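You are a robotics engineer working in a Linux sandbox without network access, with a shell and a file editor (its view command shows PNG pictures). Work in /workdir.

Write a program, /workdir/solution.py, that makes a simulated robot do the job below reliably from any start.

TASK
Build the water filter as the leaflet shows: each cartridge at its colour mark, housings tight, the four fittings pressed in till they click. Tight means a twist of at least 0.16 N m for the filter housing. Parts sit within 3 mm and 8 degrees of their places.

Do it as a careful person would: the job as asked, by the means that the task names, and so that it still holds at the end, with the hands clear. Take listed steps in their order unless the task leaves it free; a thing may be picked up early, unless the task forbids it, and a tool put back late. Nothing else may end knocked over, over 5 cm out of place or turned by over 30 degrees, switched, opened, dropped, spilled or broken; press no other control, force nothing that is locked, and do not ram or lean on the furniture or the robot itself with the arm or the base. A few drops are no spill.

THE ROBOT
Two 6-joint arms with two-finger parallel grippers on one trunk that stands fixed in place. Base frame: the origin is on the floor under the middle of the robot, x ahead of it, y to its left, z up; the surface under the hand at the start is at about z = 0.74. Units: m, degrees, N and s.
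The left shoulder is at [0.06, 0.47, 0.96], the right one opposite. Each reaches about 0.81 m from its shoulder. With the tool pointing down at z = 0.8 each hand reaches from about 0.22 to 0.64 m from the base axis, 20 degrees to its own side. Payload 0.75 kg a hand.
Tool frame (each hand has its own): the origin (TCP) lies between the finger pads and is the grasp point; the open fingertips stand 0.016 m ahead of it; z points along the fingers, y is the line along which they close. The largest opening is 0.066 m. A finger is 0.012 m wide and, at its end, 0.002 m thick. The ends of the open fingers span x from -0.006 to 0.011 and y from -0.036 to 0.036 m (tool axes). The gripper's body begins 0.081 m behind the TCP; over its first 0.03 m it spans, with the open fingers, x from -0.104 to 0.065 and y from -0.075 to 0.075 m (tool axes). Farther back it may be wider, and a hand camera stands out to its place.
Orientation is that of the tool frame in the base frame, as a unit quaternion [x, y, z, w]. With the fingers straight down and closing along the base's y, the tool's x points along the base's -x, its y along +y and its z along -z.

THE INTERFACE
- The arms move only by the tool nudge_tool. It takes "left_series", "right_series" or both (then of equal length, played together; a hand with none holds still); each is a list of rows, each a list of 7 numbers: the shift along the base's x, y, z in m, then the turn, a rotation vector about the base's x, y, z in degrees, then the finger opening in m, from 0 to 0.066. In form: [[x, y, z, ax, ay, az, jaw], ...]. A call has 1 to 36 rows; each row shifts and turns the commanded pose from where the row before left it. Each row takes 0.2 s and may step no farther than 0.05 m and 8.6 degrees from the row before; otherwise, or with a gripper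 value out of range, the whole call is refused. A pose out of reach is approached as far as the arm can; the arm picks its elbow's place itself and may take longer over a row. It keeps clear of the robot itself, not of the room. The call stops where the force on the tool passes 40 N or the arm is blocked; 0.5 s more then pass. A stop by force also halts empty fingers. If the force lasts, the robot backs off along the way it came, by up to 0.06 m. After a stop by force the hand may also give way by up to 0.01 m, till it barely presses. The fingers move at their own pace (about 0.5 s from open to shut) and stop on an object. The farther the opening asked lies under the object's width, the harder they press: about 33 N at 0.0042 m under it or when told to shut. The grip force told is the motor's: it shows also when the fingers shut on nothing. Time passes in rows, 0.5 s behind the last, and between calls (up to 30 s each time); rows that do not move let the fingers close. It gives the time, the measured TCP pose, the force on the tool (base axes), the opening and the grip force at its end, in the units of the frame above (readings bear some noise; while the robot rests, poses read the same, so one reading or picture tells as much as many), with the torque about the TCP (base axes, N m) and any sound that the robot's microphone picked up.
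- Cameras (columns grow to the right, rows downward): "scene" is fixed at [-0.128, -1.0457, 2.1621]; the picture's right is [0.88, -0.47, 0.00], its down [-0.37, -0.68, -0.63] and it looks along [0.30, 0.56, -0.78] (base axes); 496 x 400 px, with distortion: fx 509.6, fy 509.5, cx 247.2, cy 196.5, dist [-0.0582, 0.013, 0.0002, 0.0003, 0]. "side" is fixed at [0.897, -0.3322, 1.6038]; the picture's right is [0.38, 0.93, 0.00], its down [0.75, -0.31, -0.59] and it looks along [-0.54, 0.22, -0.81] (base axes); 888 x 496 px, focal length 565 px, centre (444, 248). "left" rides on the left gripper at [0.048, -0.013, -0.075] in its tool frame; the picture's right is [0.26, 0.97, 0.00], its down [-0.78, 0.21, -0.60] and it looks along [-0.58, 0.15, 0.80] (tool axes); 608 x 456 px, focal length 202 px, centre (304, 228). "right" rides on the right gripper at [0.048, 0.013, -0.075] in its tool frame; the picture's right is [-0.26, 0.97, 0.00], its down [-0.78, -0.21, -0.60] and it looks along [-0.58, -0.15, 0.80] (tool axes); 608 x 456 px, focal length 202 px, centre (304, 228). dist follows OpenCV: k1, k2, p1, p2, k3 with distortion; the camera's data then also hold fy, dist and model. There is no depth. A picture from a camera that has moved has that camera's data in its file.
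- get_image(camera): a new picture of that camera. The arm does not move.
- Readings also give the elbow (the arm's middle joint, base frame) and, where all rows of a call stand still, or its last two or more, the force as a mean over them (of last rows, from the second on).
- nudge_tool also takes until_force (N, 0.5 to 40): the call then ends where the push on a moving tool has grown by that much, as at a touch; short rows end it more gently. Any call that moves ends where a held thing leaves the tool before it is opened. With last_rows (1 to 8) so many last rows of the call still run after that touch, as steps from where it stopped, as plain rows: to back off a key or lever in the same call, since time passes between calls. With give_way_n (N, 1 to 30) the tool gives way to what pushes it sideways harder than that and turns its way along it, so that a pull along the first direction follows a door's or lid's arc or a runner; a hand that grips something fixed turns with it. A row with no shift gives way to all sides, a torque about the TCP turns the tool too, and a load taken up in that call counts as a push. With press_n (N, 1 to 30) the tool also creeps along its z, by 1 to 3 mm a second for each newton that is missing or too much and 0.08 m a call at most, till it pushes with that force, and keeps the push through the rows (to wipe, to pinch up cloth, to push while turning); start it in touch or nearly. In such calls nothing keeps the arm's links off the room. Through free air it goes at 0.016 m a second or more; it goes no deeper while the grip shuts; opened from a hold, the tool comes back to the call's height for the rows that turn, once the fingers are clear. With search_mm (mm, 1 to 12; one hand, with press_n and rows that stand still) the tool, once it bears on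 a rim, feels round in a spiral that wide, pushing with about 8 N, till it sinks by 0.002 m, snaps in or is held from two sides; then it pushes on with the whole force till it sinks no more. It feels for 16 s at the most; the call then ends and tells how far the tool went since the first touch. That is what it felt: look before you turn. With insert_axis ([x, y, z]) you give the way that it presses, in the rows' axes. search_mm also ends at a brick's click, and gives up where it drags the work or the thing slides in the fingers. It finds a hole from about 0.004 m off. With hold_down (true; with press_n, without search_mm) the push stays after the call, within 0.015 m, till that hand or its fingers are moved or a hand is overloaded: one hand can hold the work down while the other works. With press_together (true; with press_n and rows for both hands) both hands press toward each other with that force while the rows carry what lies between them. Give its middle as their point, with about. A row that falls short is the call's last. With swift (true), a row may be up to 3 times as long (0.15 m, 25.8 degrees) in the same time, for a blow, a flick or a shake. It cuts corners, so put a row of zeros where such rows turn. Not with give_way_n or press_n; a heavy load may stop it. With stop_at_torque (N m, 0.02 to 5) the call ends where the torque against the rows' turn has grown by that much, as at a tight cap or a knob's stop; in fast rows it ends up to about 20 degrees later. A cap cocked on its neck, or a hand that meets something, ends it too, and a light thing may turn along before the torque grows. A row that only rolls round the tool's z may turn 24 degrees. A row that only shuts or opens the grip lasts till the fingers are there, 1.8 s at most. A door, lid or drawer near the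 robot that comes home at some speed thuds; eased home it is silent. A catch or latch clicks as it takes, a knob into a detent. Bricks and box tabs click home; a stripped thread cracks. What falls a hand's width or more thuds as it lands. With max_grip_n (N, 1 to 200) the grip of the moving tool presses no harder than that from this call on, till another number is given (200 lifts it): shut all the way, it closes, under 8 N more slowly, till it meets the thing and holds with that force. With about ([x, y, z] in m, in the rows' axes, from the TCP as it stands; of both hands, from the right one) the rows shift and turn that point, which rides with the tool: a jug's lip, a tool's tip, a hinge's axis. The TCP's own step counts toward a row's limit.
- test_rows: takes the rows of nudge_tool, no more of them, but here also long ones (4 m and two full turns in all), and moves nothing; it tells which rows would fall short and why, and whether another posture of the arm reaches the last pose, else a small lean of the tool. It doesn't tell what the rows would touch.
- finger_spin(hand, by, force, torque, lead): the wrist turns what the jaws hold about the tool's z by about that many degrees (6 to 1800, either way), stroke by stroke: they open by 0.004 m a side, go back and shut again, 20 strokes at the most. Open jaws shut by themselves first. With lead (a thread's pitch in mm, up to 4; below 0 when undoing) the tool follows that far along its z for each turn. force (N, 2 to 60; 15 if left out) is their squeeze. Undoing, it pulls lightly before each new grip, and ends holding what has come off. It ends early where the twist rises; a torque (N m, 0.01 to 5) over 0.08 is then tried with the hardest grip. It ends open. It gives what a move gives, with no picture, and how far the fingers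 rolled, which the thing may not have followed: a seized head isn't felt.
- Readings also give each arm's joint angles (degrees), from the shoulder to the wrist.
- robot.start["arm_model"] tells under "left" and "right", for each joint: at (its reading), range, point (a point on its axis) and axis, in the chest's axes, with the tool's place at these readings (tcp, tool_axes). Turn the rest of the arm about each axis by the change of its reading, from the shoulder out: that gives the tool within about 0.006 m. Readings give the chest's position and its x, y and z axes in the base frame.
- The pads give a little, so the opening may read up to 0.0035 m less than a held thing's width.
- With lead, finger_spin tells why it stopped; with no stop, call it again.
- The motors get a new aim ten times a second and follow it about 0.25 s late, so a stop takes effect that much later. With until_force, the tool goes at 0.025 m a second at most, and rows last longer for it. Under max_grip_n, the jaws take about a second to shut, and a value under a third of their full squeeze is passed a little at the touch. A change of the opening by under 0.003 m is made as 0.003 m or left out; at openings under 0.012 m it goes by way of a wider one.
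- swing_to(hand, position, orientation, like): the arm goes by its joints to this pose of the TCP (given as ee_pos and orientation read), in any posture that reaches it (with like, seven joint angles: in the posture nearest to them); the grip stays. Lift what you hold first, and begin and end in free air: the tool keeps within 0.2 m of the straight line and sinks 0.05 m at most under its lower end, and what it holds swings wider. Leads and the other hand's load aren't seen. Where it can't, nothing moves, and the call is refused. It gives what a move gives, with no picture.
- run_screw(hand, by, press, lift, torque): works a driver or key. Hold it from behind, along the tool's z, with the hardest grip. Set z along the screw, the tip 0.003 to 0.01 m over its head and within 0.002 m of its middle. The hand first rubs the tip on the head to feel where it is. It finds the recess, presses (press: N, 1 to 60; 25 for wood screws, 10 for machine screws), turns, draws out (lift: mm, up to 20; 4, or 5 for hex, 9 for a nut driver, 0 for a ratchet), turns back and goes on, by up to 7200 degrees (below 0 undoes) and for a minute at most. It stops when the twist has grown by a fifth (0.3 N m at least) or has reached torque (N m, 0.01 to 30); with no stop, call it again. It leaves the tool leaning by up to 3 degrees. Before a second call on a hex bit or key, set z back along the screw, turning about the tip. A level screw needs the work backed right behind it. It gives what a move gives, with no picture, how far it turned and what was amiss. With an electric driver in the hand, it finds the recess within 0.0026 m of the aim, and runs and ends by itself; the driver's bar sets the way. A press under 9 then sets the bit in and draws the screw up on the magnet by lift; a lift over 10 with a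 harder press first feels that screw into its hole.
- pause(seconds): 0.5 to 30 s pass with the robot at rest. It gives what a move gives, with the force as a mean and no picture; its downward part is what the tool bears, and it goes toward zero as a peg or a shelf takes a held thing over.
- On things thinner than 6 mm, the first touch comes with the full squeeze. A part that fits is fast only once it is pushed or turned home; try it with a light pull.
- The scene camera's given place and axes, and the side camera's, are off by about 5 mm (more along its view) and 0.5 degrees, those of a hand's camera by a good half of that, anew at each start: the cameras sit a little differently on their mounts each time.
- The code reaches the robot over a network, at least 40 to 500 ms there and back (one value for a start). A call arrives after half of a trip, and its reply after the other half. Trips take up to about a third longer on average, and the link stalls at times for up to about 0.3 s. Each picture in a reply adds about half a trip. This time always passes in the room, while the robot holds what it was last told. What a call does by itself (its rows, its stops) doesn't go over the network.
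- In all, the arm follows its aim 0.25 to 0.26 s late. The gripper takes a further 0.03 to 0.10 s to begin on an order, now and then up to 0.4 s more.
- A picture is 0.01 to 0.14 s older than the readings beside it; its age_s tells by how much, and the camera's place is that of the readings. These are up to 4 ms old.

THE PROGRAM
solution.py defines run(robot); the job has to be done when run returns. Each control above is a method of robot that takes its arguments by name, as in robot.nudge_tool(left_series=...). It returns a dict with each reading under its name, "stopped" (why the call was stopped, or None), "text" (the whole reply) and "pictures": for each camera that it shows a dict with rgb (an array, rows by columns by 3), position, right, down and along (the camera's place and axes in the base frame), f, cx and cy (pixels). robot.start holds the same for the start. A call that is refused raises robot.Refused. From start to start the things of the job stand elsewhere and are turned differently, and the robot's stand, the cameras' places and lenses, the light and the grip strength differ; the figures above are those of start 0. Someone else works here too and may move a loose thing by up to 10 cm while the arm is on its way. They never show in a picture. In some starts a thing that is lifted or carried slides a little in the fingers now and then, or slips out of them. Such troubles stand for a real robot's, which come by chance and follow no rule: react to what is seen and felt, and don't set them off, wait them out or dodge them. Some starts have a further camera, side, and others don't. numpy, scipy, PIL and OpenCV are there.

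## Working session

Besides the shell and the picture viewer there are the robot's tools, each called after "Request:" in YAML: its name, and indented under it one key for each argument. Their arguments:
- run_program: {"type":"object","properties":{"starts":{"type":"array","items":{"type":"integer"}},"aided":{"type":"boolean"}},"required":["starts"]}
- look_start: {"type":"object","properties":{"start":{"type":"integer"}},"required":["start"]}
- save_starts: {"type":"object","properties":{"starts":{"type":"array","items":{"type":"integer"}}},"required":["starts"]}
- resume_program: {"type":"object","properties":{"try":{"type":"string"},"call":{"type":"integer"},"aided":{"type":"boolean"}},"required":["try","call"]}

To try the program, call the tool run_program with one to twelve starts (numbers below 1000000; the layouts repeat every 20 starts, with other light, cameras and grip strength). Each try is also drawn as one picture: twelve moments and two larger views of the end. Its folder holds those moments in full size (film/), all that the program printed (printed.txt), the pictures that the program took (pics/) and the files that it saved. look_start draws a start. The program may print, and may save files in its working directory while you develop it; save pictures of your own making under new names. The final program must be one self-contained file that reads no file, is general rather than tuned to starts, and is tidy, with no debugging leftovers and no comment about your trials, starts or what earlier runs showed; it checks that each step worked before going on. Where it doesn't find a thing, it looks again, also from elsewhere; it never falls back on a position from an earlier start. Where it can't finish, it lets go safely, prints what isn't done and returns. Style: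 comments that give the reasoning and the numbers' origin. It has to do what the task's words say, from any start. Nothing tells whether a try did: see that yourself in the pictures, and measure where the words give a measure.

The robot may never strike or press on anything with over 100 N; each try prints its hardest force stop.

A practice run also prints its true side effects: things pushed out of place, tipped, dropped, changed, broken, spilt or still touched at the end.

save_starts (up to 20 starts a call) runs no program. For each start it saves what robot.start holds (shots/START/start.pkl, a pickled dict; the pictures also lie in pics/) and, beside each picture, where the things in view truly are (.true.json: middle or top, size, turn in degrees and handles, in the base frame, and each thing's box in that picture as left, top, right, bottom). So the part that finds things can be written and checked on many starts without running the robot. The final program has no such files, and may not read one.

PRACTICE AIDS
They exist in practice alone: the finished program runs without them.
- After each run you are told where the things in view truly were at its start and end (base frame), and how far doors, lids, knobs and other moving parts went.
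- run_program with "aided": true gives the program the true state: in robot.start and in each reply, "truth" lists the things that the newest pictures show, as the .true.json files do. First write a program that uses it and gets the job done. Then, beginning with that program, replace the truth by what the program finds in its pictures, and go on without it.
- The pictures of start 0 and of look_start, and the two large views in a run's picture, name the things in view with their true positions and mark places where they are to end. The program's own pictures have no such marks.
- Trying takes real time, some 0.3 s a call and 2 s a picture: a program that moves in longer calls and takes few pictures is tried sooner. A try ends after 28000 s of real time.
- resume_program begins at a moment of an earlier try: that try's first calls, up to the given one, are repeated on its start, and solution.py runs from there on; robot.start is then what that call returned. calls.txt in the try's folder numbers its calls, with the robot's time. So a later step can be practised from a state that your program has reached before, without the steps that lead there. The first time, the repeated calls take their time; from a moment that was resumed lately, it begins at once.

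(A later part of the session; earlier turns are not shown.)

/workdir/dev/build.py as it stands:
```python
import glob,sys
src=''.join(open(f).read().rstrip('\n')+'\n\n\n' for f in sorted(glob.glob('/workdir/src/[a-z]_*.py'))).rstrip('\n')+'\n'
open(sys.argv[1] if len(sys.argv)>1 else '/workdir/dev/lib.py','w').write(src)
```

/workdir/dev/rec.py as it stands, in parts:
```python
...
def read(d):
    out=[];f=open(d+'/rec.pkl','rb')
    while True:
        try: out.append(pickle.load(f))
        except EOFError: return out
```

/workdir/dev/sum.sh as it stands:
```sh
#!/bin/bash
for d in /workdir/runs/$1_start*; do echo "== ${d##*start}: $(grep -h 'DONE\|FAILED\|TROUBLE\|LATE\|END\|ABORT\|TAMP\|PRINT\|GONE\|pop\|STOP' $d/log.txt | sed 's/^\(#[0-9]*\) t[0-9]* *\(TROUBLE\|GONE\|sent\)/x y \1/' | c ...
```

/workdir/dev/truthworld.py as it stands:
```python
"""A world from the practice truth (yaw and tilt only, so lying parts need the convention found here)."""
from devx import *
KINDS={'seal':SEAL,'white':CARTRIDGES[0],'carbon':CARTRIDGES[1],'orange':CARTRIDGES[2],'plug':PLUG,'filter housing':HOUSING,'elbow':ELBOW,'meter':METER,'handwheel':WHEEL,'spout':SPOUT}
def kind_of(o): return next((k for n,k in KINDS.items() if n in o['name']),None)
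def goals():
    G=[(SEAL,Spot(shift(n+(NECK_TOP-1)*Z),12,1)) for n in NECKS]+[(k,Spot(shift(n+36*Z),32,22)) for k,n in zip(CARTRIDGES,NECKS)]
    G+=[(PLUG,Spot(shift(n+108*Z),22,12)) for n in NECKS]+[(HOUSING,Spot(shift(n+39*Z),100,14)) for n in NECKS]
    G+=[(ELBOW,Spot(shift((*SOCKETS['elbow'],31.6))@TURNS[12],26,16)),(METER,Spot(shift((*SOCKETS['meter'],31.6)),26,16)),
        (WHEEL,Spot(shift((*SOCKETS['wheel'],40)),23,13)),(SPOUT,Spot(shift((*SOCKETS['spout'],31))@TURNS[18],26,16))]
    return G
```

Request:
run_program:
  starts: [140,141,143,144,145,149,150,151,152,155,157,158]

```text
start 140: the program ran to its end; ended at 2140 s after 743 calls; force stops 0; side effects: none; picture: runs/037_start140/film.png
truly, at the start (base frame, m): housing seal middle [0.321, -0.002, 0.765], turned -90.0 degrees; white sediment cartridge middle [0.425, 0.189, 0.793], turned 14.0 degrees; blue end plug middle [0.3, 0.262, 0.763], turned -130.0 degrees; housing seal middle [0.321, -0.09, 0.765], turned -90.0 degrees; black carbon cartridge middle [0.409, 0.321, 0.793], turned 151.0 degrees; blue end plug middle [0.364, 0.055, 0.763], turned -105.0 degrees; housing seal middle [0.321, -0.178, 0.765], turned -90.0 degrees; orange scale cartridge middle [0.431, 0.128, 0.793], turned -18.0 degrees; blue end plug middle [0.387, 0.249, 0.763], turned 130.0 degrees; filter housing middle [0.504, 0.13, 0.779], turned -89.0 degrees; filter housing middle [0.539, 0.252, 0.779], turned -1.0 degrees; filter housing middle [0.469, -0.311, 0.779], turned 57.0 degrees; chrome spout middle [0.511, -0.43, 0.822], turned -90.0 degrees; black handwheel middle [0.386, -0.117, 0.761], turned -110.0 degrees; inlet elbow middle [0.326, -0.454, 0.759], turned 94.0 degrees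; flow meter middle [0.367, -0.317, 0.769], turned 68.0 degrees
truly, at the end (base frame, m): housing seal middle [0.509, 0.025, 0.787], turned -51.0 degrees; white sediment cartridge middle [0.509, 0.026, 0.829], turned 25.0 degrees; blue end plug middle [0.51, -0.148, 0.871], turned -71.0 degrees; housing seal middle [0.51, -0.148, 0.787], turned -115.0 degrees; black carbon cartridge middle [0.509, -0.061, 0.829], turned 52.0 degrees; blue end plug middle [0.509, -0.061, 0.871], turned -115.0 degrees; housing seal middle [0.509, -0.062, 0.787], turned -113.0 degrees; orange scale cartridge middle [0.51, -0.148, 0.829], turned -55.0 degrees; blue end plug middle [0.509, 0.026, 0.871], turned 86.0 degrees; filter housing middle [0.509, 0.026, 0.84], turned 118.0 degrees; filter housing middle [0.51, -0.148, 0.84], turned 103.0 degrees; filter housing middle [0.51, -0.061, 0.84], turned 148.0 degrees; chrome spout middle [0.524, -0.252, 0.856], turned -91.0 degrees; black handwheel middle [0.462, -0.221, 0.801], turned -104.0 degrees; inlet elbow middle [0.441, -0.018, 0.804], turned -89.0 degrees; flow meter middle [0.45, -0.105, 0.801], turned -89.0 degrees
The filter is built.

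start 141: the program ran to its end; ended at 1460 s after 552 calls; force stops 0; side effects: none; picture: runs/037_start141/film.png
truly, at the start (base frame, m): housing seal middle [0.321, 0.198, 0.765], turned -90.0 degrees; white sediment cartridge middle [0.408, 0.399, 0.793], turned -90.0 degrees; blue end plug middle [0.328, 0.259, 0.763], turned -14.0 degrees; housing seal middle [0.321, 0.11, 0.765], turned -90.0 degrees; black carbon cartridge middle [0.408, 0.473, 0.793], turned -90.0 degrees; blue end plug middle [0.628, 0.369, 0.752], turned 168.0 degrees; housing seal middle [0.321, 0.022, 0.765], turned -90.0 degrees; orange scale cartridge middle [0.392, 0.289, 0.793], turned 79.0 degrees; blue end plug middle [0.452, 0.308, 0.763], turned -161.0 degrees; filter housing middle [0.511, 0.335, 0.8], turned -90.0 degrees; filter housing middle [0.556, 0.437, 0.777], turned -98.0 degrees; filter housing middle [0.627, -0.297, 0.768], turned 124.0 degrees; chrome spout middle [0.511, -0.23, 0.822], turned -90.0 degrees; black handwheel middle [0.399, 0.024, 0.761], turned -86.0 degrees; inlet elbow middle [0.349, -0.156, 0.759], turned 124.0 degrees; flow meter middle [0.564, -0.094, 0.769], turned -60.0 degrees
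truly, at the end (base frame, m): housing seal middle [0.51, 0.139, 0.787], turned -84.0 degrees; white sediment cartridge middle [0.509, 0.226, 0.829], turned -112.0 degrees; blue end plug middle [0.51, 0.139, 0.871], turned -1.0 degrees; housing seal middle [0.51, 0.226, 0.787], turned -55.0 degrees; black carbon cartridge middle [0.51, 0.139, 0.829], turned -170.0 degrees; blue end plug middle [0.509, 0.052, 0.871], turned -77.0 degrees; housing seal middle [0.509, 0.053, 0.787], turned -45.0 degrees; orange scale cartridge middle [0.51, 0.052, 0.829], turned 27.0 degrees; blue end plug middle [0.509, 0.226, 0.871], turned 60.0 degrees; filter housing middle [0.509, 0.139, 0.84], turned -102.0 degrees; filter housing middle [0.509, 0.226, 0.84], turned 108.0 degrees; filter housing middle [0.509, 0.052, 0.84], turned 63.0 degrees; chrome spout middle [0.522, -0.052, 0.856], turned -93.0 degrees; black handwheel middle [0.462, -0.021, 0.801], turned -86.0 degrees; inlet elbow middle [0.441, 0.183, 0.804], turned -90.0 degrees; flow meter middle [0.449, 0.095, 0.801], turned -90.0 degrees
The filter is built.

start 143: the program ran to its end; ended at 1627 s after 588 calls; force stops 0; side effects: none; picture: runs/037_start143/film.png
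truly, at the start (base frame, m): housing seal middle [0.421, -0.002, 0.765], turned -90.0 degrees; white sediment cartridge middle [0.507, 0.183, 0.793], turned -52.0 degrees; blue end plug middle [0.445, 0.161, 0.763], turned 156.0 degrees; housing seal middle [0.421, -0.09, 0.765], turned -90.0 degrees; black carbon cartridge middle [0.528, 0.276, 0.793], turned 28.0 degrees; blue end plug middle [0.496, 0.043, 0.763], turned -154.0 degrees; housing seal middle [0.421, -0.178, 0.765], turned -90.0 degrees; orange scale cartridge middle [0.389, 0.122, 0.793], turned 115.0 degrees; blue end plug middle [0.399, 0.216, 0.763], turned 118.0 degrees; filter housing middle [0.611, 0.135, 0.8], turned -90.0 degrees; filter housing middle [0.612, 0.231, 0.779], turned 36.0 degrees; filter housing middle [0.722, -0.318, 0.768], turned 28.0 degrees; chrome spout middle [0.611, -0.43, 0.822], turned -90.0 degrees; black handwheel middle [0.559, -0.392, 0.761], turned -35.0 degrees; inlet elbow middle [0.504, -0.073, 0.759], turned -157.0 degrees; flow meter middle [0.482, -0.14, 0.769], turned -9.0 degrees
truly, at the end (base frame, m): housing seal middle [0.611, 0.025, 0.787], turned -131.0 degrees; white sediment cartridge middle [0.611, 0.026, 0.829], turned -10.0 degrees; blue end plug middle [0.61, -0.148, 0.871], turned 159.0 degrees; housing seal middle [0.61, -0.148, 0.787], turned -35.0 degrees; black carbon cartridge middle [0.611, -0.061, 0.829], turned -1.0 degrees; blue end plug middle [0.61, -0.061, 0.871], turned -178.0 degrees; housing seal middle [0.611, -0.061, 0.787], turned -52.0 degrees; orange scale cartridge middle [0.61, -0.148, 0.829], turned 81.0 degrees; blue end plug middle [0.611, 0.026, 0.871], turned 34.0 degrees; filter housing middle [0.61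, -0.148, 0.84], turned -75.0 degrees; filter housing middle [0.612, 0.026, 0.84], turned 167.0 degrees; filter housing middle [0.611, -0.061, 0.84], turned -7.0 degrees; chrome spout middle [0.622, -0.252, 0.856], turned -92.0 degrees; black handwheel middle [0.561, -0.221, 0.801], turned -12.0 degrees; inlet elbow middle [0.543, -0.017, 0.804], turned -90.0 degrees; flow meter middle [0.551, -0.105, 0.801], turned -91.0 degrees
The filter is built.

start 144: the program ran to its end; ended at 1377 s after 530 calls; force stops 0; side effects: none; picture: runs/037_start144/film.png
truly, at the start (base frame, m): housing seal middle [0.321, 0.148, 0.765], turned -90.0 degrees; white sediment cartridge middle [0.408, 0.349, 0.793], turned -90.0 degrees; blue end plug middle [0.289, 0.311, 0.763], turned -5.0 degrees; housing seal middle [0.321, 0.06, 0.765], turned -90.0 degrees; black carbon cartridge middle [0.381, 0.459, 0.793], turned 53.0 degrees; blue end plug middle [0.373, 0.399, 0.763], turned 21.0 degrees; housing seal middle [0.321, -0.028, 0.765], turned -90.0 degrees; orange scale cartridge middle [0.387, 0.29, 0.793], turned 155.0 degrees; blue end plug middle [0.447, 0.409, 0.763], turned -148.0 degrees; filter housing middle [0.493, 0.323, 0.779], turned 61.0 degrees; filter housing middle [0.564, 0.367, 0.777], turned -89.0 degrees; filter housing middle [0.455, -0.237, 0.778], turned -53.0 degrees; chrome spout middle [0.511, -0.28, 0.822], turned -90.0 degrees; black handwheel middle [0.397, 0.087, 0.761], turned 124.0 degrees; inlet elbow middle [0.446, -0.155, 0.759], turned 72.0 degrees; flow meter middle [0.366, -0.321, 0.769], turned -142.0 degrees
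truly, at the end (base frame, m): housing seal middle [0.507, 0.09, 0.787], turned -164.0 degrees; white sediment cartridge middle [0.507, 0.177, 0.829], turned -69.0 degrees; blue end plug middle [0.508, 0.003, 0.871], turned 109.0 degrees; housing seal middle [0.507, 0.177, 0.787], turned 88.0 degrees; black carbon cartridge middle [0.508, 0.09, 0.829], turned 64.0 degrees; blue end plug middle [0.507, 0.09, 0.871], turned -117.0 degrees; housing seal middle [0.508, 0.003, 0.787], turned -138.0 degrees; orange scale cartridge middle [0.508, 0.003, 0.829], turned 63.0 degrees; blue end plug middle [0.507, 0.177, 0.871], turned -179.0 degrees; filter housing middle [0.508, 0.09, 0.84], turned -134.0 degrees; filter housing middle [0.507, 0.177, 0.84], turned 109.0 degrees; filter housing middle [0.509, 0.003, 0.84], turned -138.0 degrees; chrome spout middle [0.523, -0.1, 0.856], turned -90.0 degrees; black handwheel middle [0.461, -0.07, 0.801], turned 97.0 degrees; inlet elbow middle [0.439, 0.134, 0.804], turned -90.0 degrees; flow meter middle [0.448, 0.046, 0.801], turned -92.0 degrees
The filter is built.

start 145: the program ran to its end; ended at 1424 s after 490 calls; force stops 0; side effects: none; picture: runs/037_start145/film.png
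truly, at the start (base frame, m): housing seal middle [0.321, 0.098, 0.765], turned -90.0 degrees; white sediment cartridge middle [0.376, 0.313, 0.793], turned 51.0 degrees; blue end plug middle [0.444, 0.231, 0.763], turned 15.0 degrees; housing seal middle [0.321, 0.01, 0.765], turned -90.0 degrees; black carbon cartridge middle [0.424, 0.411, 0.793], turned -153.0 degrees; blue end plug middle [0.308, 0.247, 0.763], turned -36.0 degrees; housing seal middle [0.321, -0.078, 0.765], turned -90.0 degrees; orange scale cartridge middle [0.381, 0.182, 0.793], turned 178.0 degrees; blue end plug middle [0.333, 0.176, 0.763], turned -105.0 degrees; filter housing middle [0.511, 0.235, 0.8], turned -90.0 degrees; filter housing middle [0.505, 0.321, 0.779], turned 30.0 degrees; filter housing middle [0.558, -0.207, 0.777], turned 50.0 degrees; chrome spout middle [0.511, -0.33, 0.822], turned -90.0 degrees; black handwheel middle [0.466, -0.192, 0.761], turned 129.0 degrees; inlet elbow middle [0.466, -0.273, 0.759], turned -89.0 degrees; flow meter middle [0.368, -0.179, 0.769], turned 7.0 degrees
truly, at the end (base frame, m): housing seal middle [0.509, 0.04, 0.787], turned -140.0 degrees; white sediment cartridge middle [0.509, 0.127, 0.829], turned 52.0 degrees; blue end plug middle [0.509, 0.04, 0.871], turned -8.0 degrees; housing seal middle [0.51, -0.046, 0.787], turned -140.0 degrees; black carbon cartridge middle [0.509, 0.04, 0.829], turned 138.0 degrees; blue end plug middle [0.509, -0.047, 0.871], turned -86.0 degrees; orange scale cartridge middle [0.509, -0.047, 0.829], turned 122.0 degrees; blue end plug middle [0.508, 0.127, 0.871], turned -91.0 degrees; filter housing middle [0.509, 0.04, 0.84], turned -80.0 degrees; filter housing middle [0.509, 0.127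, 0.84], turned 110.0 degrees; filter housing middle [0.51, -0.047, 0.84], turned -133.0 degrees; chrome spout middle [0.523, -0.15, 0.856], turned -93.0 degrees; black handwheel middle [0.462, -0.12, 0.801], turned -2.0 degrees; inlet elbow middle [0.441, 0.084, 0.804], turned -89.0 degrees; flow meter middle [0.45, -0.004, 0.801], turned -90.0 degrees
The filter is built.

start 149: the program ran to its end; ended at 1815 s after 601 calls; force stops 0; side effects: none; picture: runs/037_start149/film.png
truly, at the start (base frame, m): housing seal middle [0.421, 0.148, 0.765], turned -90.0 degrees; white sediment cartridge middle [0.508, 0.349, 0.793], turned -90.0 degrees; blue end plug middle [0.641, 0.349, 0.763], turned -93.0 degrees; housing seal middle [0.421, 0.06, 0.765], turned -90.0 degrees; black carbon cartridge middle [0.488, 0.457, 0.793], turned 22.0 degrees; blue end plug middle [0.419, 0.34, 0.763], turned 66.0 degrees; housing seal middle [0.421, -0.028, 0.765], turned -90.0 degrees; orange scale cartridge middle [0.527, 0.294, 0.793], turned 105.0 degrees; blue end plug middle [0.394, 0.392, 0.763], turned -20.0 degrees; filter housing middle [0.611, 0.285, 0.8], turned -90.0 degrees; filter housing middle [0.579, 0.421, 0.779], turned 76.0 degrees; filter housing middle [0.562, -0.257, 0.779], turned 0.0 degrees; chrome spout middle [0.611, -0.28, 0.822], turned -90.0 degrees; black handwheel middle [0.664, -0.186, 0.761], turned -142.0 degrees; inlet elbow middle [0.5, 0.148, 0.759], turned -67.0 degrees; flow meter middle [0.58, -0.188, 0.769], turned 80.0 degrees
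truly, at the end (base frame, m): housing seal middle [0.609, 0.09, 0.787], turned -111.0 degrees; white sediment cartridge middle [0.608, 0.177, 0.829], turned -88.0 degrees; blue end plug middle [0.609, 0.003, 0.871], turned 155.0 degrees; housing seal middle [0.608, 0.177, 0.787], turned -78.0 degrees; black carbon cartridge middle [0.609, 0.09, 0.829], turned 57.0 degrees; blue end plug middle [0.609, 0.09, 0.871], turned 121.0 degrees; housing seal middle [0.609, 0.003, 0.787], turned -106.0 degrees; orange scale cartridge middle [0.61, 0.003, 0.829], turned 161.0 degrees; blue end plug middle [0.608, 0.177, 0.871], turned -169.0 degrees; filter housing middle [0.609, 0.09, 0.84], turned -94.0 degrees; filter housing middle [0.608, 0.177, 0.84], turned 177.0 degrees; filter housing middle [0.609, 0.003, 0.84], turned -167.0 degrees; chrome spout middle [0.622, -0.101, 0.856], turned -93.0 degrees; black handwheel middle [0.562, -0.071, 0.801], turned -170.0 degrees; inlet elbow middle [0.54, 0.133, 0.804], turned -90.0 degrees; flow meter middle [0.549, 0.045, 0.801], turned -89.0 degrees
The filter is built.

start 150: the program ran to its end; ended at 1534 s after 513 calls; force stops 0; side effects: none; picture: runs/037_start150/film.png
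truly, at the start (base frame, m): housing seal middle [0.321, -0.002, 0.765], turned -90.0 degrees; white sediment cartridge middle [0.383, 0.202, 0.793], turned 91.0 degrees; blue end plug middle [0.357, 0.138, 0.763], turned -34.0 degrees; housing seal middle [0.321, -0.09, 0.765], turned -90.0 degrees; black carbon cartridge middle [0.362, 0.308, 0.793], turned 149.0 degrees; blue end plug middle [0.309, 0.189, 0.763], turned -157.0 degrees; housing seal middle [0.321, -0.178, 0.765], turned -90.0 degrees; orange scale cartridge middle [0.385, 0.043, 0.793], turned 178.0 degrees; blue end plug middle [0.297, 0.255, 0.763], turned -138.0 degrees; filter housing middle [0.555, 0.183, 0.778], turned 44.0 degrees; filter housing middle [0.547, 0.264, 0.778], turned 86.0 degrees; filter housing middle [0.51, -0.318, 0.779], turned -6.0 degrees; chrome spout middle [0.511, -0.43, 0.822], turned -90.0 degrees; black handwheel middle [0.343, -0.328, 0.761], turned 68.0 degrees; inlet elbow middle [0.447, -0.376, 0.759], turned 146.0 degrees; flow meter middle [0.326, -0.256, 0.769], turned 71.0 degrees
truly, at the end (base frame, m): housing seal middle [0.509, 0.026, 0.787], turned 178.0 degrees; white sediment cartridge middle [0.509, 0.026, 0.829], turned 32.0 degrees; blue end plug middle [0.508, -0.061, 0.871], turned -57.0 degrees; housing seal middle [0.508, -0.148, 0.787], turned -118.0 degrees; black carbon cartridge middle [0.508, -0.061, 0.829], turned 65.0 degrees; blue end plug middle [0.508, -0.148, 0.871], turned -161.0 degrees; housing seal middle [0.508, -0.062, 0.787], turned -155.0 degrees; orange scale cartridge middle [0.508, -0.148, 0.829], turned 151.0 degrees; blue end plug middle [0.508, 0.026, 0.871], turned 16.0 degrees; filter housing middle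 [0.509, 0.026, 0.84], turned 91.0 degrees; filter housing middle [0.508, -0.148, 0.84], turned 81.0 degrees; filter housing middle [0.509, -0.061, 0.84], turned -153.0 degrees; chrome spout middle [0.522, -0.252, 0.856], turned -88.0 degrees; black handwheel middle [0.459, -0.221, 0.801], turned -105.0 degrees; inlet elbow middle [0.44, -0.017, 0.804], turned -90.0 degrees; flow meter middle [0.448, -0.105, 0.801], turned -91.0 degrees
The filter is built.

start 151: the program ran to its end; ended at 1672 s after 622 calls; force stops 0; side effects: none; picture: runs/037_start151/film.png
truly, at the start (base frame, m): housing seal middle [0.421, 0.048, 0.765], turned -90.0 degrees; white sediment cartridge middle [0.547, 0.268, 0.793], turned 172.0 degrees; blue end plug middle [0.499, 0.075, 0.763], turned 106.0 degrees; housing seal middle [0.421, -0.04, 0.765], turned -90.0 degrees; black carbon cartridge middle [0.526, 0.368, 0.793], turned -79.0 degrees; blue end plug middle [0.504, 0.185, 0.763], turned 175.0 degrees; housing seal middle [0.421, -0.128, 0.765], turned -90.0 degrees; orange scale cartridge middle [0.443, 0.124, 0.793], turned -133.0 degrees; blue end plug middle [0.549, 0.185, 0.763], turned 90.0 degrees; filter housing middle [0.64, 0.205, 0.779], turned 31.0 degrees; filter housing middle [0.611, 0.285, 0.8], turned -90.0 degrees; filter housing middle [0.666, -0.31, 0.777], turned -144.0 degrees; chrome spout middle [0.611, -0.38, 0.822], turned -90.0 degrees; black handwheel middle [0.513, -0.305, 0.761], turned -105.0 degrees; inlet elbow middle [0.414, -0.363, 0.759], turned 90.0 degrees; flow meter middle [0.383, -0.191, 0.769], turned -129.0 degrees
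truly, at the end (base frame, m): housing seal middle [0.609, 0.077, 0.787], turned -130.0 degrees; white sediment cartridge middle [0.609, 0.078, 0.829], turned 116.0 degrees; blue end plug middle [0.609, 0.078, 0.871], turned 95.0 degrees; housing seal middle [0.611, -0.096, 0.787], turned -49.0 degrees; black carbon cartridge middle [0.61, -0.009, 0.829], turned -96.0 degrees; blue end plug middle [0.61, -0.009, 0.871], turned 142.0 degrees; housing seal middle [0.61, -0.009, 0.787], turned -56.0 degrees; orange scale cartridge middle [0.611, -0.096, 0.829], turned -176.0 degrees; blue end plug middle [0.611, -0.096, 0.871], turned 170.0 degrees; filter housing middle [0.609, 0.078, 0.84], turned -167.0 degrees; filter housing middle [0.61, -0.009, 0.84], turned -58.0 degrees; filter housing middle [0.611, -0.096, 0.84], turned -175.0 degrees; chrome spout middle [0.625, -0.2, 0.856], turned -92.0 degrees; black handwheel middle [0.564, -0.17, 0.801], turned -65.0 degrees; inlet elbow middle [0.541, 0.034, 0.804], turned -89.0 degrees; flow meter middle [0.55, -0.054, 0.801], turned -91.0 degrees
The filter is built.

start 152: the program ran to its end; ended at 1233 s after 478 calls; force stops 0; side effects: none; picture: runs/037_start152/film.png
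truly, at the start (base frame, m): housing seal middle [0.321, 0.048, 0.765], turned -90.0 degrees; white sediment cartridge middle [0.411, 0.269, 0.793], turned 22.0 degrees; blue end plug middle [0.351, 0.131, 0.763], turned 59.0 degrees; housing seal middle [0.321, -0.04, 0.765], turned -90.0 degrees; black carbon cartridge middle [0.343, 0.357, 0.793], turned 11.0 degrees; blue end plug middle [0.593, 0.22, 0.753], turned 90.0 degrees; housing seal middle [0.321, -0.128, 0.765], turned -90.0 degrees; orange scale cartridge middle [0.408, 0.175, 0.793], turned -90.0 degrees; blue end plug middle [0.353, 0.288, 0.763], turned 80.0 degrees; filter housing middle [0.511, 0.185, 0.8], turned -90.0 degrees; filter housing middle [0.511, 0.285, 0.8], turned -90.0 degrees; filter housing middle [0.552, -0.275, 0.778], turned 101.0 degrees; chrome spout middle [0.511, -0.38, 0.822], turned -90.0 degrees; black handwheel middle [0.38, -0.248, 0.761], turned 165.0 degrees; inlet elbow middle [0.434, -0.274, 0.759], turned 141.0 degrees; flow meter middle [0.447, -0.333, 0.769], turned 165.0 degrees
truly, at the end (base frame, m): housing seal middle [0.509, 0.076, 0.787], turned -69.0 degrees; white sediment cartridge middle [0.509, 0.076, 0.829], turned 39.0 degrees; blue end plug middle [0.509, -0.011, 0.871], turned 21.0 degrees; housing seal middle [0.508, -0.098, 0.787], turned 116.0 degrees; black carbon cartridge middle [0.509, -0.011, 0.829], turned 69.0 degrees; blue end plug middle [0.508, -0.098, 0.871], turned 72.0 degrees; housing seal middle [0.509, -0.011, 0.787], turned -156.0 degrees; orange scale cartridge middle [0.508, -0.098, 0.829], turned -44.0 degrees; blue end plug middle [0.509, 0.076, 0.871], turned -110.0 degrees; filter housing middle [0.509, -0.011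, 0.84], turned -147.0 degrees; filter housing middle [0.509, 0.076, 0.84], turned -99.0 degrees; filter housing middle [0.508, -0.098, 0.84], turned -176.0 degrees; chrome spout middle [0.521, -0.202, 0.856], turned -93.0 degrees; black handwheel middle [0.46, -0.171, 0.801], turned -4.0 degrees; inlet elbow middle [0.44, 0.033, 0.804], turned -90.0 degrees; flow meter middle [0.449, -0.055, 0.801], turned -92.0 degrees
The filter is built.

start 155: the program ran to its end; ended at 1637 s after 566 calls; force stops 0; side effects: none; picture: runs/037_start155/film.png
truly, at the start (base frame, m): housing seal middle [0.371, 0.198, 0.765], turned -90.0 degrees; white sediment cartridge middle [0.428, 0.419, 0.793], turned -1.0 degrees; blue end plug middle [0.392, 0.33, 0.763], turned 9.0 degrees; housing seal middle [0.371, 0.11, 0.765], turned -90.0 degrees; black carbon cartridge middle [0.439, 0.51, 0.793], turned 51.0 degrees; blue end plug middle [0.308, 0.346, 0.753], turned -93.0 degrees; housing seal middle [0.371, 0.022, 0.765], turned -90.0 degrees; orange scale cartridge middle [0.458, 0.325, 0.793], turned -90.0 degrees; blue end plug middle [0.343, 0.414, 0.763], turned -164.0 degrees; filter housing middle [0.628, 0.354, 0.776], turned 35.0 degrees; filter housing middle [0.592, 0.453, 0.778], turned 20.0 degrees; filter housing middle [0.476, -0.133, 0.779], turned 71.0 degrees; chrome spout middle [0.561, -0.23, 0.822], turned -90.0 degrees; black handwheel middle [0.434, -0.214, 0.761], turned 162.0 degrees; inlet elbow middle [0.509, -0.251, 0.759], turned -177.0 degrees; flow meter middle [0.609, -0.218, 0.769], turned -42.0 degrees
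truly, at the end (base frame, m): housing seal middle [0.558, 0.138, 0.787], turned -114.0 degrees; white sediment cartridge middle [0.559, 0.225, 0.829], turned -9.0 degrees; blue end plug middle [0.559, 0.225, 0.871], turned 69.0 degrees; housing seal middle [0.56, 0.225, 0.787], turned -90.0 degrees; black carbon cartridge middle [0.558, 0.138, 0.829], turned 36.0 degrees; blue end plug middle [0.557, 0.052, 0.871], turned 86.0 degrees; housing seal middle [0.556, 0.052, 0.787], turned -143.0 degrees; orange scale cartridge middle [0.557, 0.052, 0.829], turned -57.0 degrees; blue end plug middle [0.558, 0.138, 0.871], turned 15.0 degrees; filter housing middle [0.557, 0.051, 0.84], turned 141.0 degrees; filter housing middle [0.558, 0.138, 0.84], turned 170.0 degrees; filter housing middle [0.559, 0.225, 0.84], turned -67.0 degrees; chrome spout middle [0.569, -0.052, 0.856], turned -92.0 degrees; black handwheel middle [0.507, -0.021, 0.801], turned 93.0 degrees; inlet elbow middle [0.49, 0.183, 0.804], turned -88.0 degrees; flow meter middle [0.497, 0.095, 0.801], turned -93.0 degrees
The filter is built.

start 157: the program ran to its end; ended at 1714 s after 638 calls; force stops 0; side effects: none; picture: runs/037_start157/film.png
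truly, at the start (base frame, m): housing seal middle [0.421, 0.198, 0.765], turned -90.0 degrees; white sediment cartridge middle [0.502, 0.384, 0.793], turned 144.0 degrees; blue end plug middle [0.359, 0.361, 0.753], turned -87.0 degrees; housing seal middle [0.421, 0.11, 0.765], turned -90.0 degrees; black carbon cartridge middle [0.453, 0.592, 0.758], turned 3.0 degrees; blue end plug middle [0.387, 0.258, 0.763], turned 102.0 degrees; housing seal middle [0.421, 0.022, 0.765], turned -90.0 degrees; orange scale cartridge middle [0.475, 0.283, 0.793], turned 139.0 degrees; blue end plug middle [0.508, 0.444, 0.763], turned 114.0 degrees; filter housing middle [0.611, 0.335, 0.8], turned -90.0 degrees; filter housing middle [0.588, 0.429, 0.779], turned -40.0 degrees; filter housing middle [0.529, -0.152, 0.779], turned 43.0 degrees; chrome spout middle [0.611, -0.23, 0.822], turned -90.0 degrees; black handwheel middle [0.501, -0.262, 0.761], turned -94.0 degrees; inlet elbow middle [0.675, -0.2, 0.755], turned 18.0 degrees; flow meter middle [0.679, -0.157, 0.758], turned 84.0 degrees
truly, at the end (base frame, m): housing seal middle [0.603, 0.139, 0.787], turned -116.0 degrees; white sediment cartridge middle [0.609, 0.226, 0.829], turned 114.0 degrees; blue end plug middle [0.597, 0.053, 0.871], turned 60.0 degrees; housing seal middle [0.609, 0.226, 0.787], turned -92.0 degrees; black carbon cartridge middle [0.603, 0.14, 0.829], turned -110.0 degrees; blue end plug middle [0.609, 0.226, 0.871], turned -120.0 degrees; housing seal middle [0.596, 0.053, 0.787], turned -137.0 degrees; orange scale cartridge middle [0.597, 0.053, 0.829], turned 83.0 degrees; blue end plug middle [0.603, 0.14, 0.871], turned 34.0 degrees; filter housing middle [0.603, 0.14,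 0.84], turned -110.0 degrees; filter housing middle [0.609, 0.226, 0.84], turned 105.0 degrees; filter housing middle [0.597, 0.053, 0.84], turned -173.0 degrees; chrome spout middle [0.603, -0.051, 0.856], turned -94.0 degrees; black handwheel middle [0.544, -0.017, 0.801], turned -150.0 degrees; inlet elbow middle [0.537, 0.188, 0.804], turned -95.0 degrees; flow meter middle [0.54, 0.1, 0.801], turned -95.0 degrees
The filter is built.

start 158: the program ran to its end; ended at 2079 s after 814 calls; force stops 0; side effects: none; picture: runs/037_start158/film.png
truly, at the start (base frame, m): housing seal middle [0.421, 0.048, 0.765], turned -90.0 degrees; white sediment cartridge middle [0.508, 0.249, 0.793], turned -90.0 degrees; blue end plug middle [0.444, 0.257, 0.763], turned -35.0 degrees; housing seal middle [0.421, -0.04, 0.765], turned -90.0 degrees; black carbon cartridge middle [0.433, 0.355, 0.793], turned 163.0 degrees; blue end plug middle [0.652, 0.295, 0.763], turned -29.0 degrees; housing seal middle [0.421, -0.128, 0.765], turned -90.0 degrees; orange scale cartridge middle [0.49, 0.164, 0.793], turned 168.0 degrees; blue end plug middle [0.391, 0.215, 0.763], turned -122.0 degrees; filter housing middle [0.645, 0.182, 0.778], turned 63.0 degrees; filter housing middle [0.593, 0.289, 0.779], turned 34.0 degrees; filter housing middle [0.607, -0.27, 0.779], turned 15.0 degrees; chrome spout middle [0.611, -0.38, 0.822], turned -90.0 degrees; black handwheel middle [0.507, -0.408, 0.761], turned 32.0 degrees; inlet elbow middle [0.492, 0.051, 0.759], turned 137.0 degrees; flow meter middle [0.667, -0.342, 0.769], turned -164.0 degrees
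truly, at the end (base frame, m): housing seal middle [0.608, 0.075, 0.787], turned -95.0 degrees; white sediment cartridge middle [0.608, 0.075, 0.829], turned -44.0 degrees; blue end plug middle [0.609, -0.011, 0.871], turned -10.0 degrees; housing seal middle [0.61, -0.098, 0.787], turned -40.0 degrees; black carbon cartridge middle [0.609, -0.011, 0.829], turned -149.0 degrees; blue end plug middle [0.61, -0.098, 0.871], turned -136.0 degrees; housing seal middle [0.609, -0.011, 0.787], turned -116.0 degrees; orange scale cartridge middle [0.61, -0.098, 0.829], turned -136.0 degrees; blue end plug middle [0.608, 0.075, 0.871], turned -171.0 degrees; filter housing middle [0.608, 0.076, 0.84], turned 155.0 degrees; filter housing middle [0.609, -0.011, 0.84], turned 111.0 degrees; filter housing middle [0.61, -0.098, 0.84], turned 125.0 degrees; chrome spout middle [0.625, -0.202, 0.856], turned -90.0 degrees; black handwheel middle [0.563, -0.172, 0.801], turned -93.0 degrees; inlet elbow middle [0.54, 0.031, 0.804], turned -85.0 degrees; flow meter middle [0.549, -0.056, 0.801], turned -90.0 degrees
The filter is built.
```

```bash
cd /workdir; bash dev/sum.sh 037 | cut -c1-520; grep "drew" runs/037_*/log.txt | awk '$6>2 || $4=="False"' | cut -c6-150; for k in 157 151 155; do echo == $k; grep "slip \[" runs/037_start$k/log.txt | sed 's/.*\(#[0-9]* t[0-9]*\).*slip/\1/' | awk '{k=$3" "$4" "$5; if(k!=p) print; p=k}' | awk 'NR%6==0' | tr '\n' ';' | cut -c1-700; echo; done
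```

```text
== 140: sea0:62 T sea1:91 sea2:43 bla3:43 whi4:32 ora5:50 plu6:28 plu7:37 plu8:70 hou9:186 hou10:186 hou11:209 #469 elbow is not to be found #486 no free way for arm #544 elbow is not to be found #600 elbow is not to be found elb12:853 met13:51 spo14:69 han15:35 PRINT The filter is built. END cpu 252 wall 7185 
== 141: sea0:74 sea1:47 T T T sea2:138 bla3:37 whi4:30 ora5:36 plu6:29 plu7:40 plu8:97 hou9:158 hou10:170 hou11:206 elb12:96 met13:104 spo14:70 han15:31 PRINT The filter is built. END cpu 135 wall 5701 
== 143: sea0:65 sea1:49 sea2:68 bla3:68 whi4:54 ora5:39 plu6:31 plu7:44 plu8:72 hou9:225 hou10:332 hou11:223 elb12:101 met13:45 spo14:67 han15:47 PRINT The filter is built. END cpu 114 wall 6804 
== 144: sea0:64 T T sea1:106 sea2:56 bla3:40 whi4:31 ora5:30 plu6:38 plu7:33 plu8:33 hou9:250 hou10:163 hou11:209 elb12:88 met13:50 spo14:65 han15:27 PRINT The filter is built. END cpu 119 wall 5746 
== 145: sea0:89 sea1:57 sea2:60 bla3:42 whi4:43 ora5:41 plu6:34 plu7:30 plu8:75 hou9:196 hou10:170 hou11:206 elb12:81 met13:62 spo14:76 han15:59 PRINT The filter is built. END cpu 117 wall 5729 
== 149: sea0:72 sea1:41 sea2:44 bla3:46 whi4:35 ora5:57 plu6:38 plu7:37 plu8:92 hou9:242 hou10:202 hou11:425 elb12:125 met13:128 spo14:81 han15:40 PRINT The filter is built. END cpu 97 wall 7498 
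== 150: sea0:79 sea1:49 sea2:46 bla3:44 whi4:48 ora5:48 plu6:39 plu7:48 plu8:44 hou9:197 hou10:199 hou11:234 elb12:133 met13:73 spo14:100 han15:45 PRINT The filter is built. END cpu 110 wall 6041 
== 151: sea0:78 T sea1:93 sea2:51 #120 black cartridge slipped out of the fingers bla3:100 whi4:29 ora5:40 plu6:41 plu7:29 plu8:121 hou9:325 hou10:211 hou11:229 elb12:94 met13:49 spo14:60 han15:30 PRINT The filter is built. END cpu 131 wall 6514 
== 152: sea0:78 sea1:44 sea2:55 bla3:43 whi4:29 ora5:33 plu6:30 plu7:34 plu8:36 hou9:193 hou10:162 hou11:166 elb12:91 met13:52 spo14:59 han15:35 PRINT The filter is built. END cpu 93 wall 5386 
== 155: sea0:42 T sea1:75 T T sea2:121 bla3:37 whi4:28 ora5:31 plu6:37 plu7:33 plu8:34 hou9:178 #305 housing does not go in hou10:253 hou11:245 elb12:139 #493 no free way for arm met13:86 spo14:76 han15:41 PRINT The filter is built. END cpu 141 wall 6389 
== 157: T T T T sea0:205 sea1:49 sea2:54 bla3:36 whi4:28 ora5:30 plu6:28 plu7:34 plu8:33 hou9:191 #298 housing slipped out of the fingers hou10:206 hou11:245 #438 no room to grasp elbow elb12:233 met13:109 spo14:95 han15:46 PRINT The filter is built. END cpu 168 wall 6738 
== 158: T sea0:119 #78 left arm stopped: stopped in row 7 (left hand): the held thing lef sea1:86 sea2:64 #134 black cartridge slipped out of the fingers bla3:78 whi4:41 ora5:72 plu6:48 plu7:36 plu8:71 hou9:304 hou10:240 hou11:208 elb12:117 #579 no room to grasp meter met13:208 #766 spout does not go in spo14:249 han15:44 PRINT The filter is built. END cpu 159 wall 7973 
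037_start140/log.txt:#712 t2074   drew True calls 3 F [2.9, 0.0, -3.4] off [-0.7 -0.1 25.5]
037_start149/log.txt:#570 t1740   drew True calls 3 F [4.4, 2.7, -3.6] off [-0.8 0.2 25.3]
037_start150/log.txt:#478 t1442   drew True calls 3 F [2.5, 0.1, -4.6] off [-1.6 0.7 24.6]
037_start157/log.txt:#456 t1301   drew True calls 3 F [5.0, 3.4, -4.4] off [-1.6 -0.6 23.5]
037_start157/log.txt:#541 t1489   drew True calls 3 F [6.1, 4.7, -4.2] off [-0.5 -0.3 25.4]
037_start157/log.txt:#600 t1633   drew True calls 3 F [5.0, 2.9, -3.4] off [-1.5 -0.4 23.0]
== 157
#185 t488 [0.0 0.4 0.1];#261 t657 [-0.2 0.1 -0.2];#279 t732 [0.1 0.0 -0.2];#340 t904 [0.3 -0.1 -0.1];#386 t1050 [0.3 -0.4 -0.2];#413 t1141 [0.0 -0.3 -0.2];#431 t1201 [-0.2 -0.3 -0.2];

== 151
#183 t477 [-0.2 -0.2 0.1];#305 t774 [-0.1 -0.5 -0.2];#326 t838 [0.1 -0.2 -0.1];#344 t893 [0.2 -0.1 -0.2];#368 t966 [-0.2 -0.3 -0.3];#410 t1094 [-0.0 0.9 0.5];#428 t1165 [-0.1 1.6 0.8];#474 t1311 [0.4 2.3 0.5];#492 t1383 [0.8 2.6 0.5];

== 155
#182 t507 [-0.4 0.1 0.0];#255 t694 [-0.3 0.5 -0.0];#334 t932 [-0.5 0.5 0.1];#395 t1123 [0.2 0.8 0.2];#416 t1208 [0.5 0.8 -0.1];
```

View /workdir/runs/037_start145/film.png

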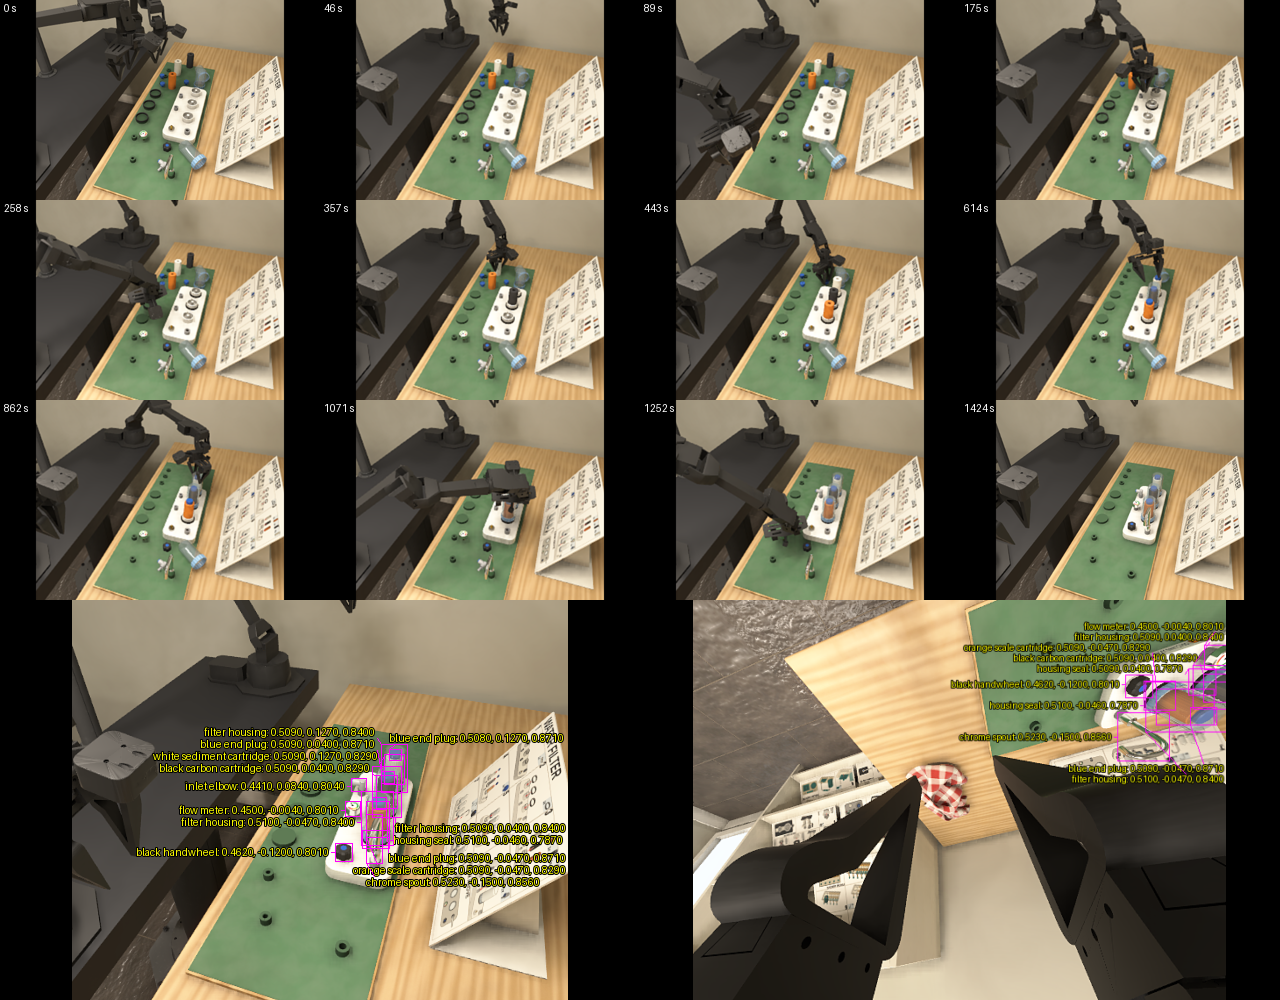

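```bash
cd /workdir && diff -rq src bak/src_037; python3 dev/build.py solution.py && wc -l solution.py && python3 -c "import ast,sys;ast.parse(open('solution.py').read());print('ok')" && grep -n "open(\|truth\|pickle\|savez\|imwrite" solution.py | head; head -60 solution.py; ls runs | tail -30
```

```text
2177 solution.py
ok
"""Builds the water filter: seals, cartridges, plugs, housings, then the four fittings.

The readings are some degrees off and the fits have about 1 mm of play, so every hand-camera picture is registered
against the board and the manifold, and that keeps a model of each arm's errors up to date. Parts are found by
fitting their shapes to colours and outlines. A planner chains grasps and stopovers, since many parts have to be
turned over or passed to the other arm. Each step is checked by sight, depth, click or twist, and is tried again
if it has not worked.
"""
from contextlib import suppress
from functools import cached_property
from itertools import chain, islice, product

import cv2
import numpy as np
from scipy.linalg import block_diag
from scipy.ndimage import gaussian_filter1d
from scipy.sparse.csgraph import dijkstra
from scipy.spatial import ConvexHull
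from scipy.spatial.transform import Rotation


class Trouble(Exception):
    """A step did not work."""


# ------------------------------------------------------------------ geometry
# Lengths are in mm, angles in radians, poses are 4 x 4 matrices (or stacks of them).
DEG = np.pi / 180
X, Y, Z = np.eye(3)


def dot(a, b):
    return np.einsum('...i,...i', a, b)


def norm(v):
    return np.sqrt(dot(v, v))


def unit(v):
    return v / np.maximum(norm(v), 1e-12)[..., None]


def wrap(angle):
    return (angle + np.pi) % (2 * np.pi) - np.pi


def shift(p):
    p = np.asarray(p, float)
    pose = np.tile(np.eye(4), p.shape[:-1] + (1, 1))
    pose[..., :3, 3] = p
    return pose


def turn(axis, angle=1.0):
    """Rotation by the vector axis * angle."""
    v = np.asarray(angle, float)[..., None] * np.asarray(axis, float)
    pose = shift(np.zeros_like(v))
    pose[..., :3, :3] = Rotation.from_rotvec(v.reshape(-1, 3)).as_matrix().reshape(v.shape + (3,))
    return pose
035_start134
035_start135
035_start136
035_start137
035_start138
035_start139
036_start201
036_start202
036_start203
036_start207
036_start209
036_start211
036_start212
036_start213
036_start215
036_start216
036_start217
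036_start218
037_start140
037_start141
037_start143
037_start144
037_start145
037_start149
037_start150
037_start151
037_start152
037_start155
037_start157
037_start158
```

```bash
cd /workdir && grep -n "elb\|elbow\|not to be found" runs/037_start140/log.txt | head -80; cat runs/037_start140/printed.txt | tail -40
```

```text
1:#40 t88 stock ora1.35 plu1.36 plu1.34 plu1.27 hou1.03 hou0.98 hou0.99 bla1.01 sea0.96 sea0.91 sea0.86 whi1.09 han1.07 elb1.22 met1.12 spo0.86 ['whi', 'bla', 'ora']
267:#394 t1125 STEP elb12 [5.1 -364.6 8.1] tilt 90 wall 4734
268:#394 t1125  route elbow 11.4 right row 159 [([129, -15, 33], 0)] 
274:#404 t1146  route elbow 8.8 right row 159 [([129, -15, 33], 0)] 
282:#411 t1164  route elbow 2.1 right row 23  
320:#469 t1350 TROUBLE the elbow is not to be found
322:#471 t1355 STEP elb12 [120.0 -12.6 53.5] tilt 0 wall 5314
332:#488 t1406 STEP elb12 [139.1 75.9 53.4] tilt 0 wall 5457
369:#544 t1586 TROUBLE the elbow is not to be found
371:#546 t1590 STEP elb12 [139.1 75.9 53.4] tilt 0 wall 5894
408:#600 t1758 TROUBLE the elbow is not to be found
410:#602 t1762 STEP elb12 [139.1 75.9 53.4] tilt 0 wall 6239
438:#652 t1936   hunted elbow q0.60 [121.0 -18.0 52.3] B[121.0 -18.0 52.3] t0 y-166
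439:#652 t1936  route elbow 2.1 right row 23  
444:#662 t1957  route elbow 0.7 right row 23  
453:#674 t1978 DONE elb12 in 853
The filter is built.
```

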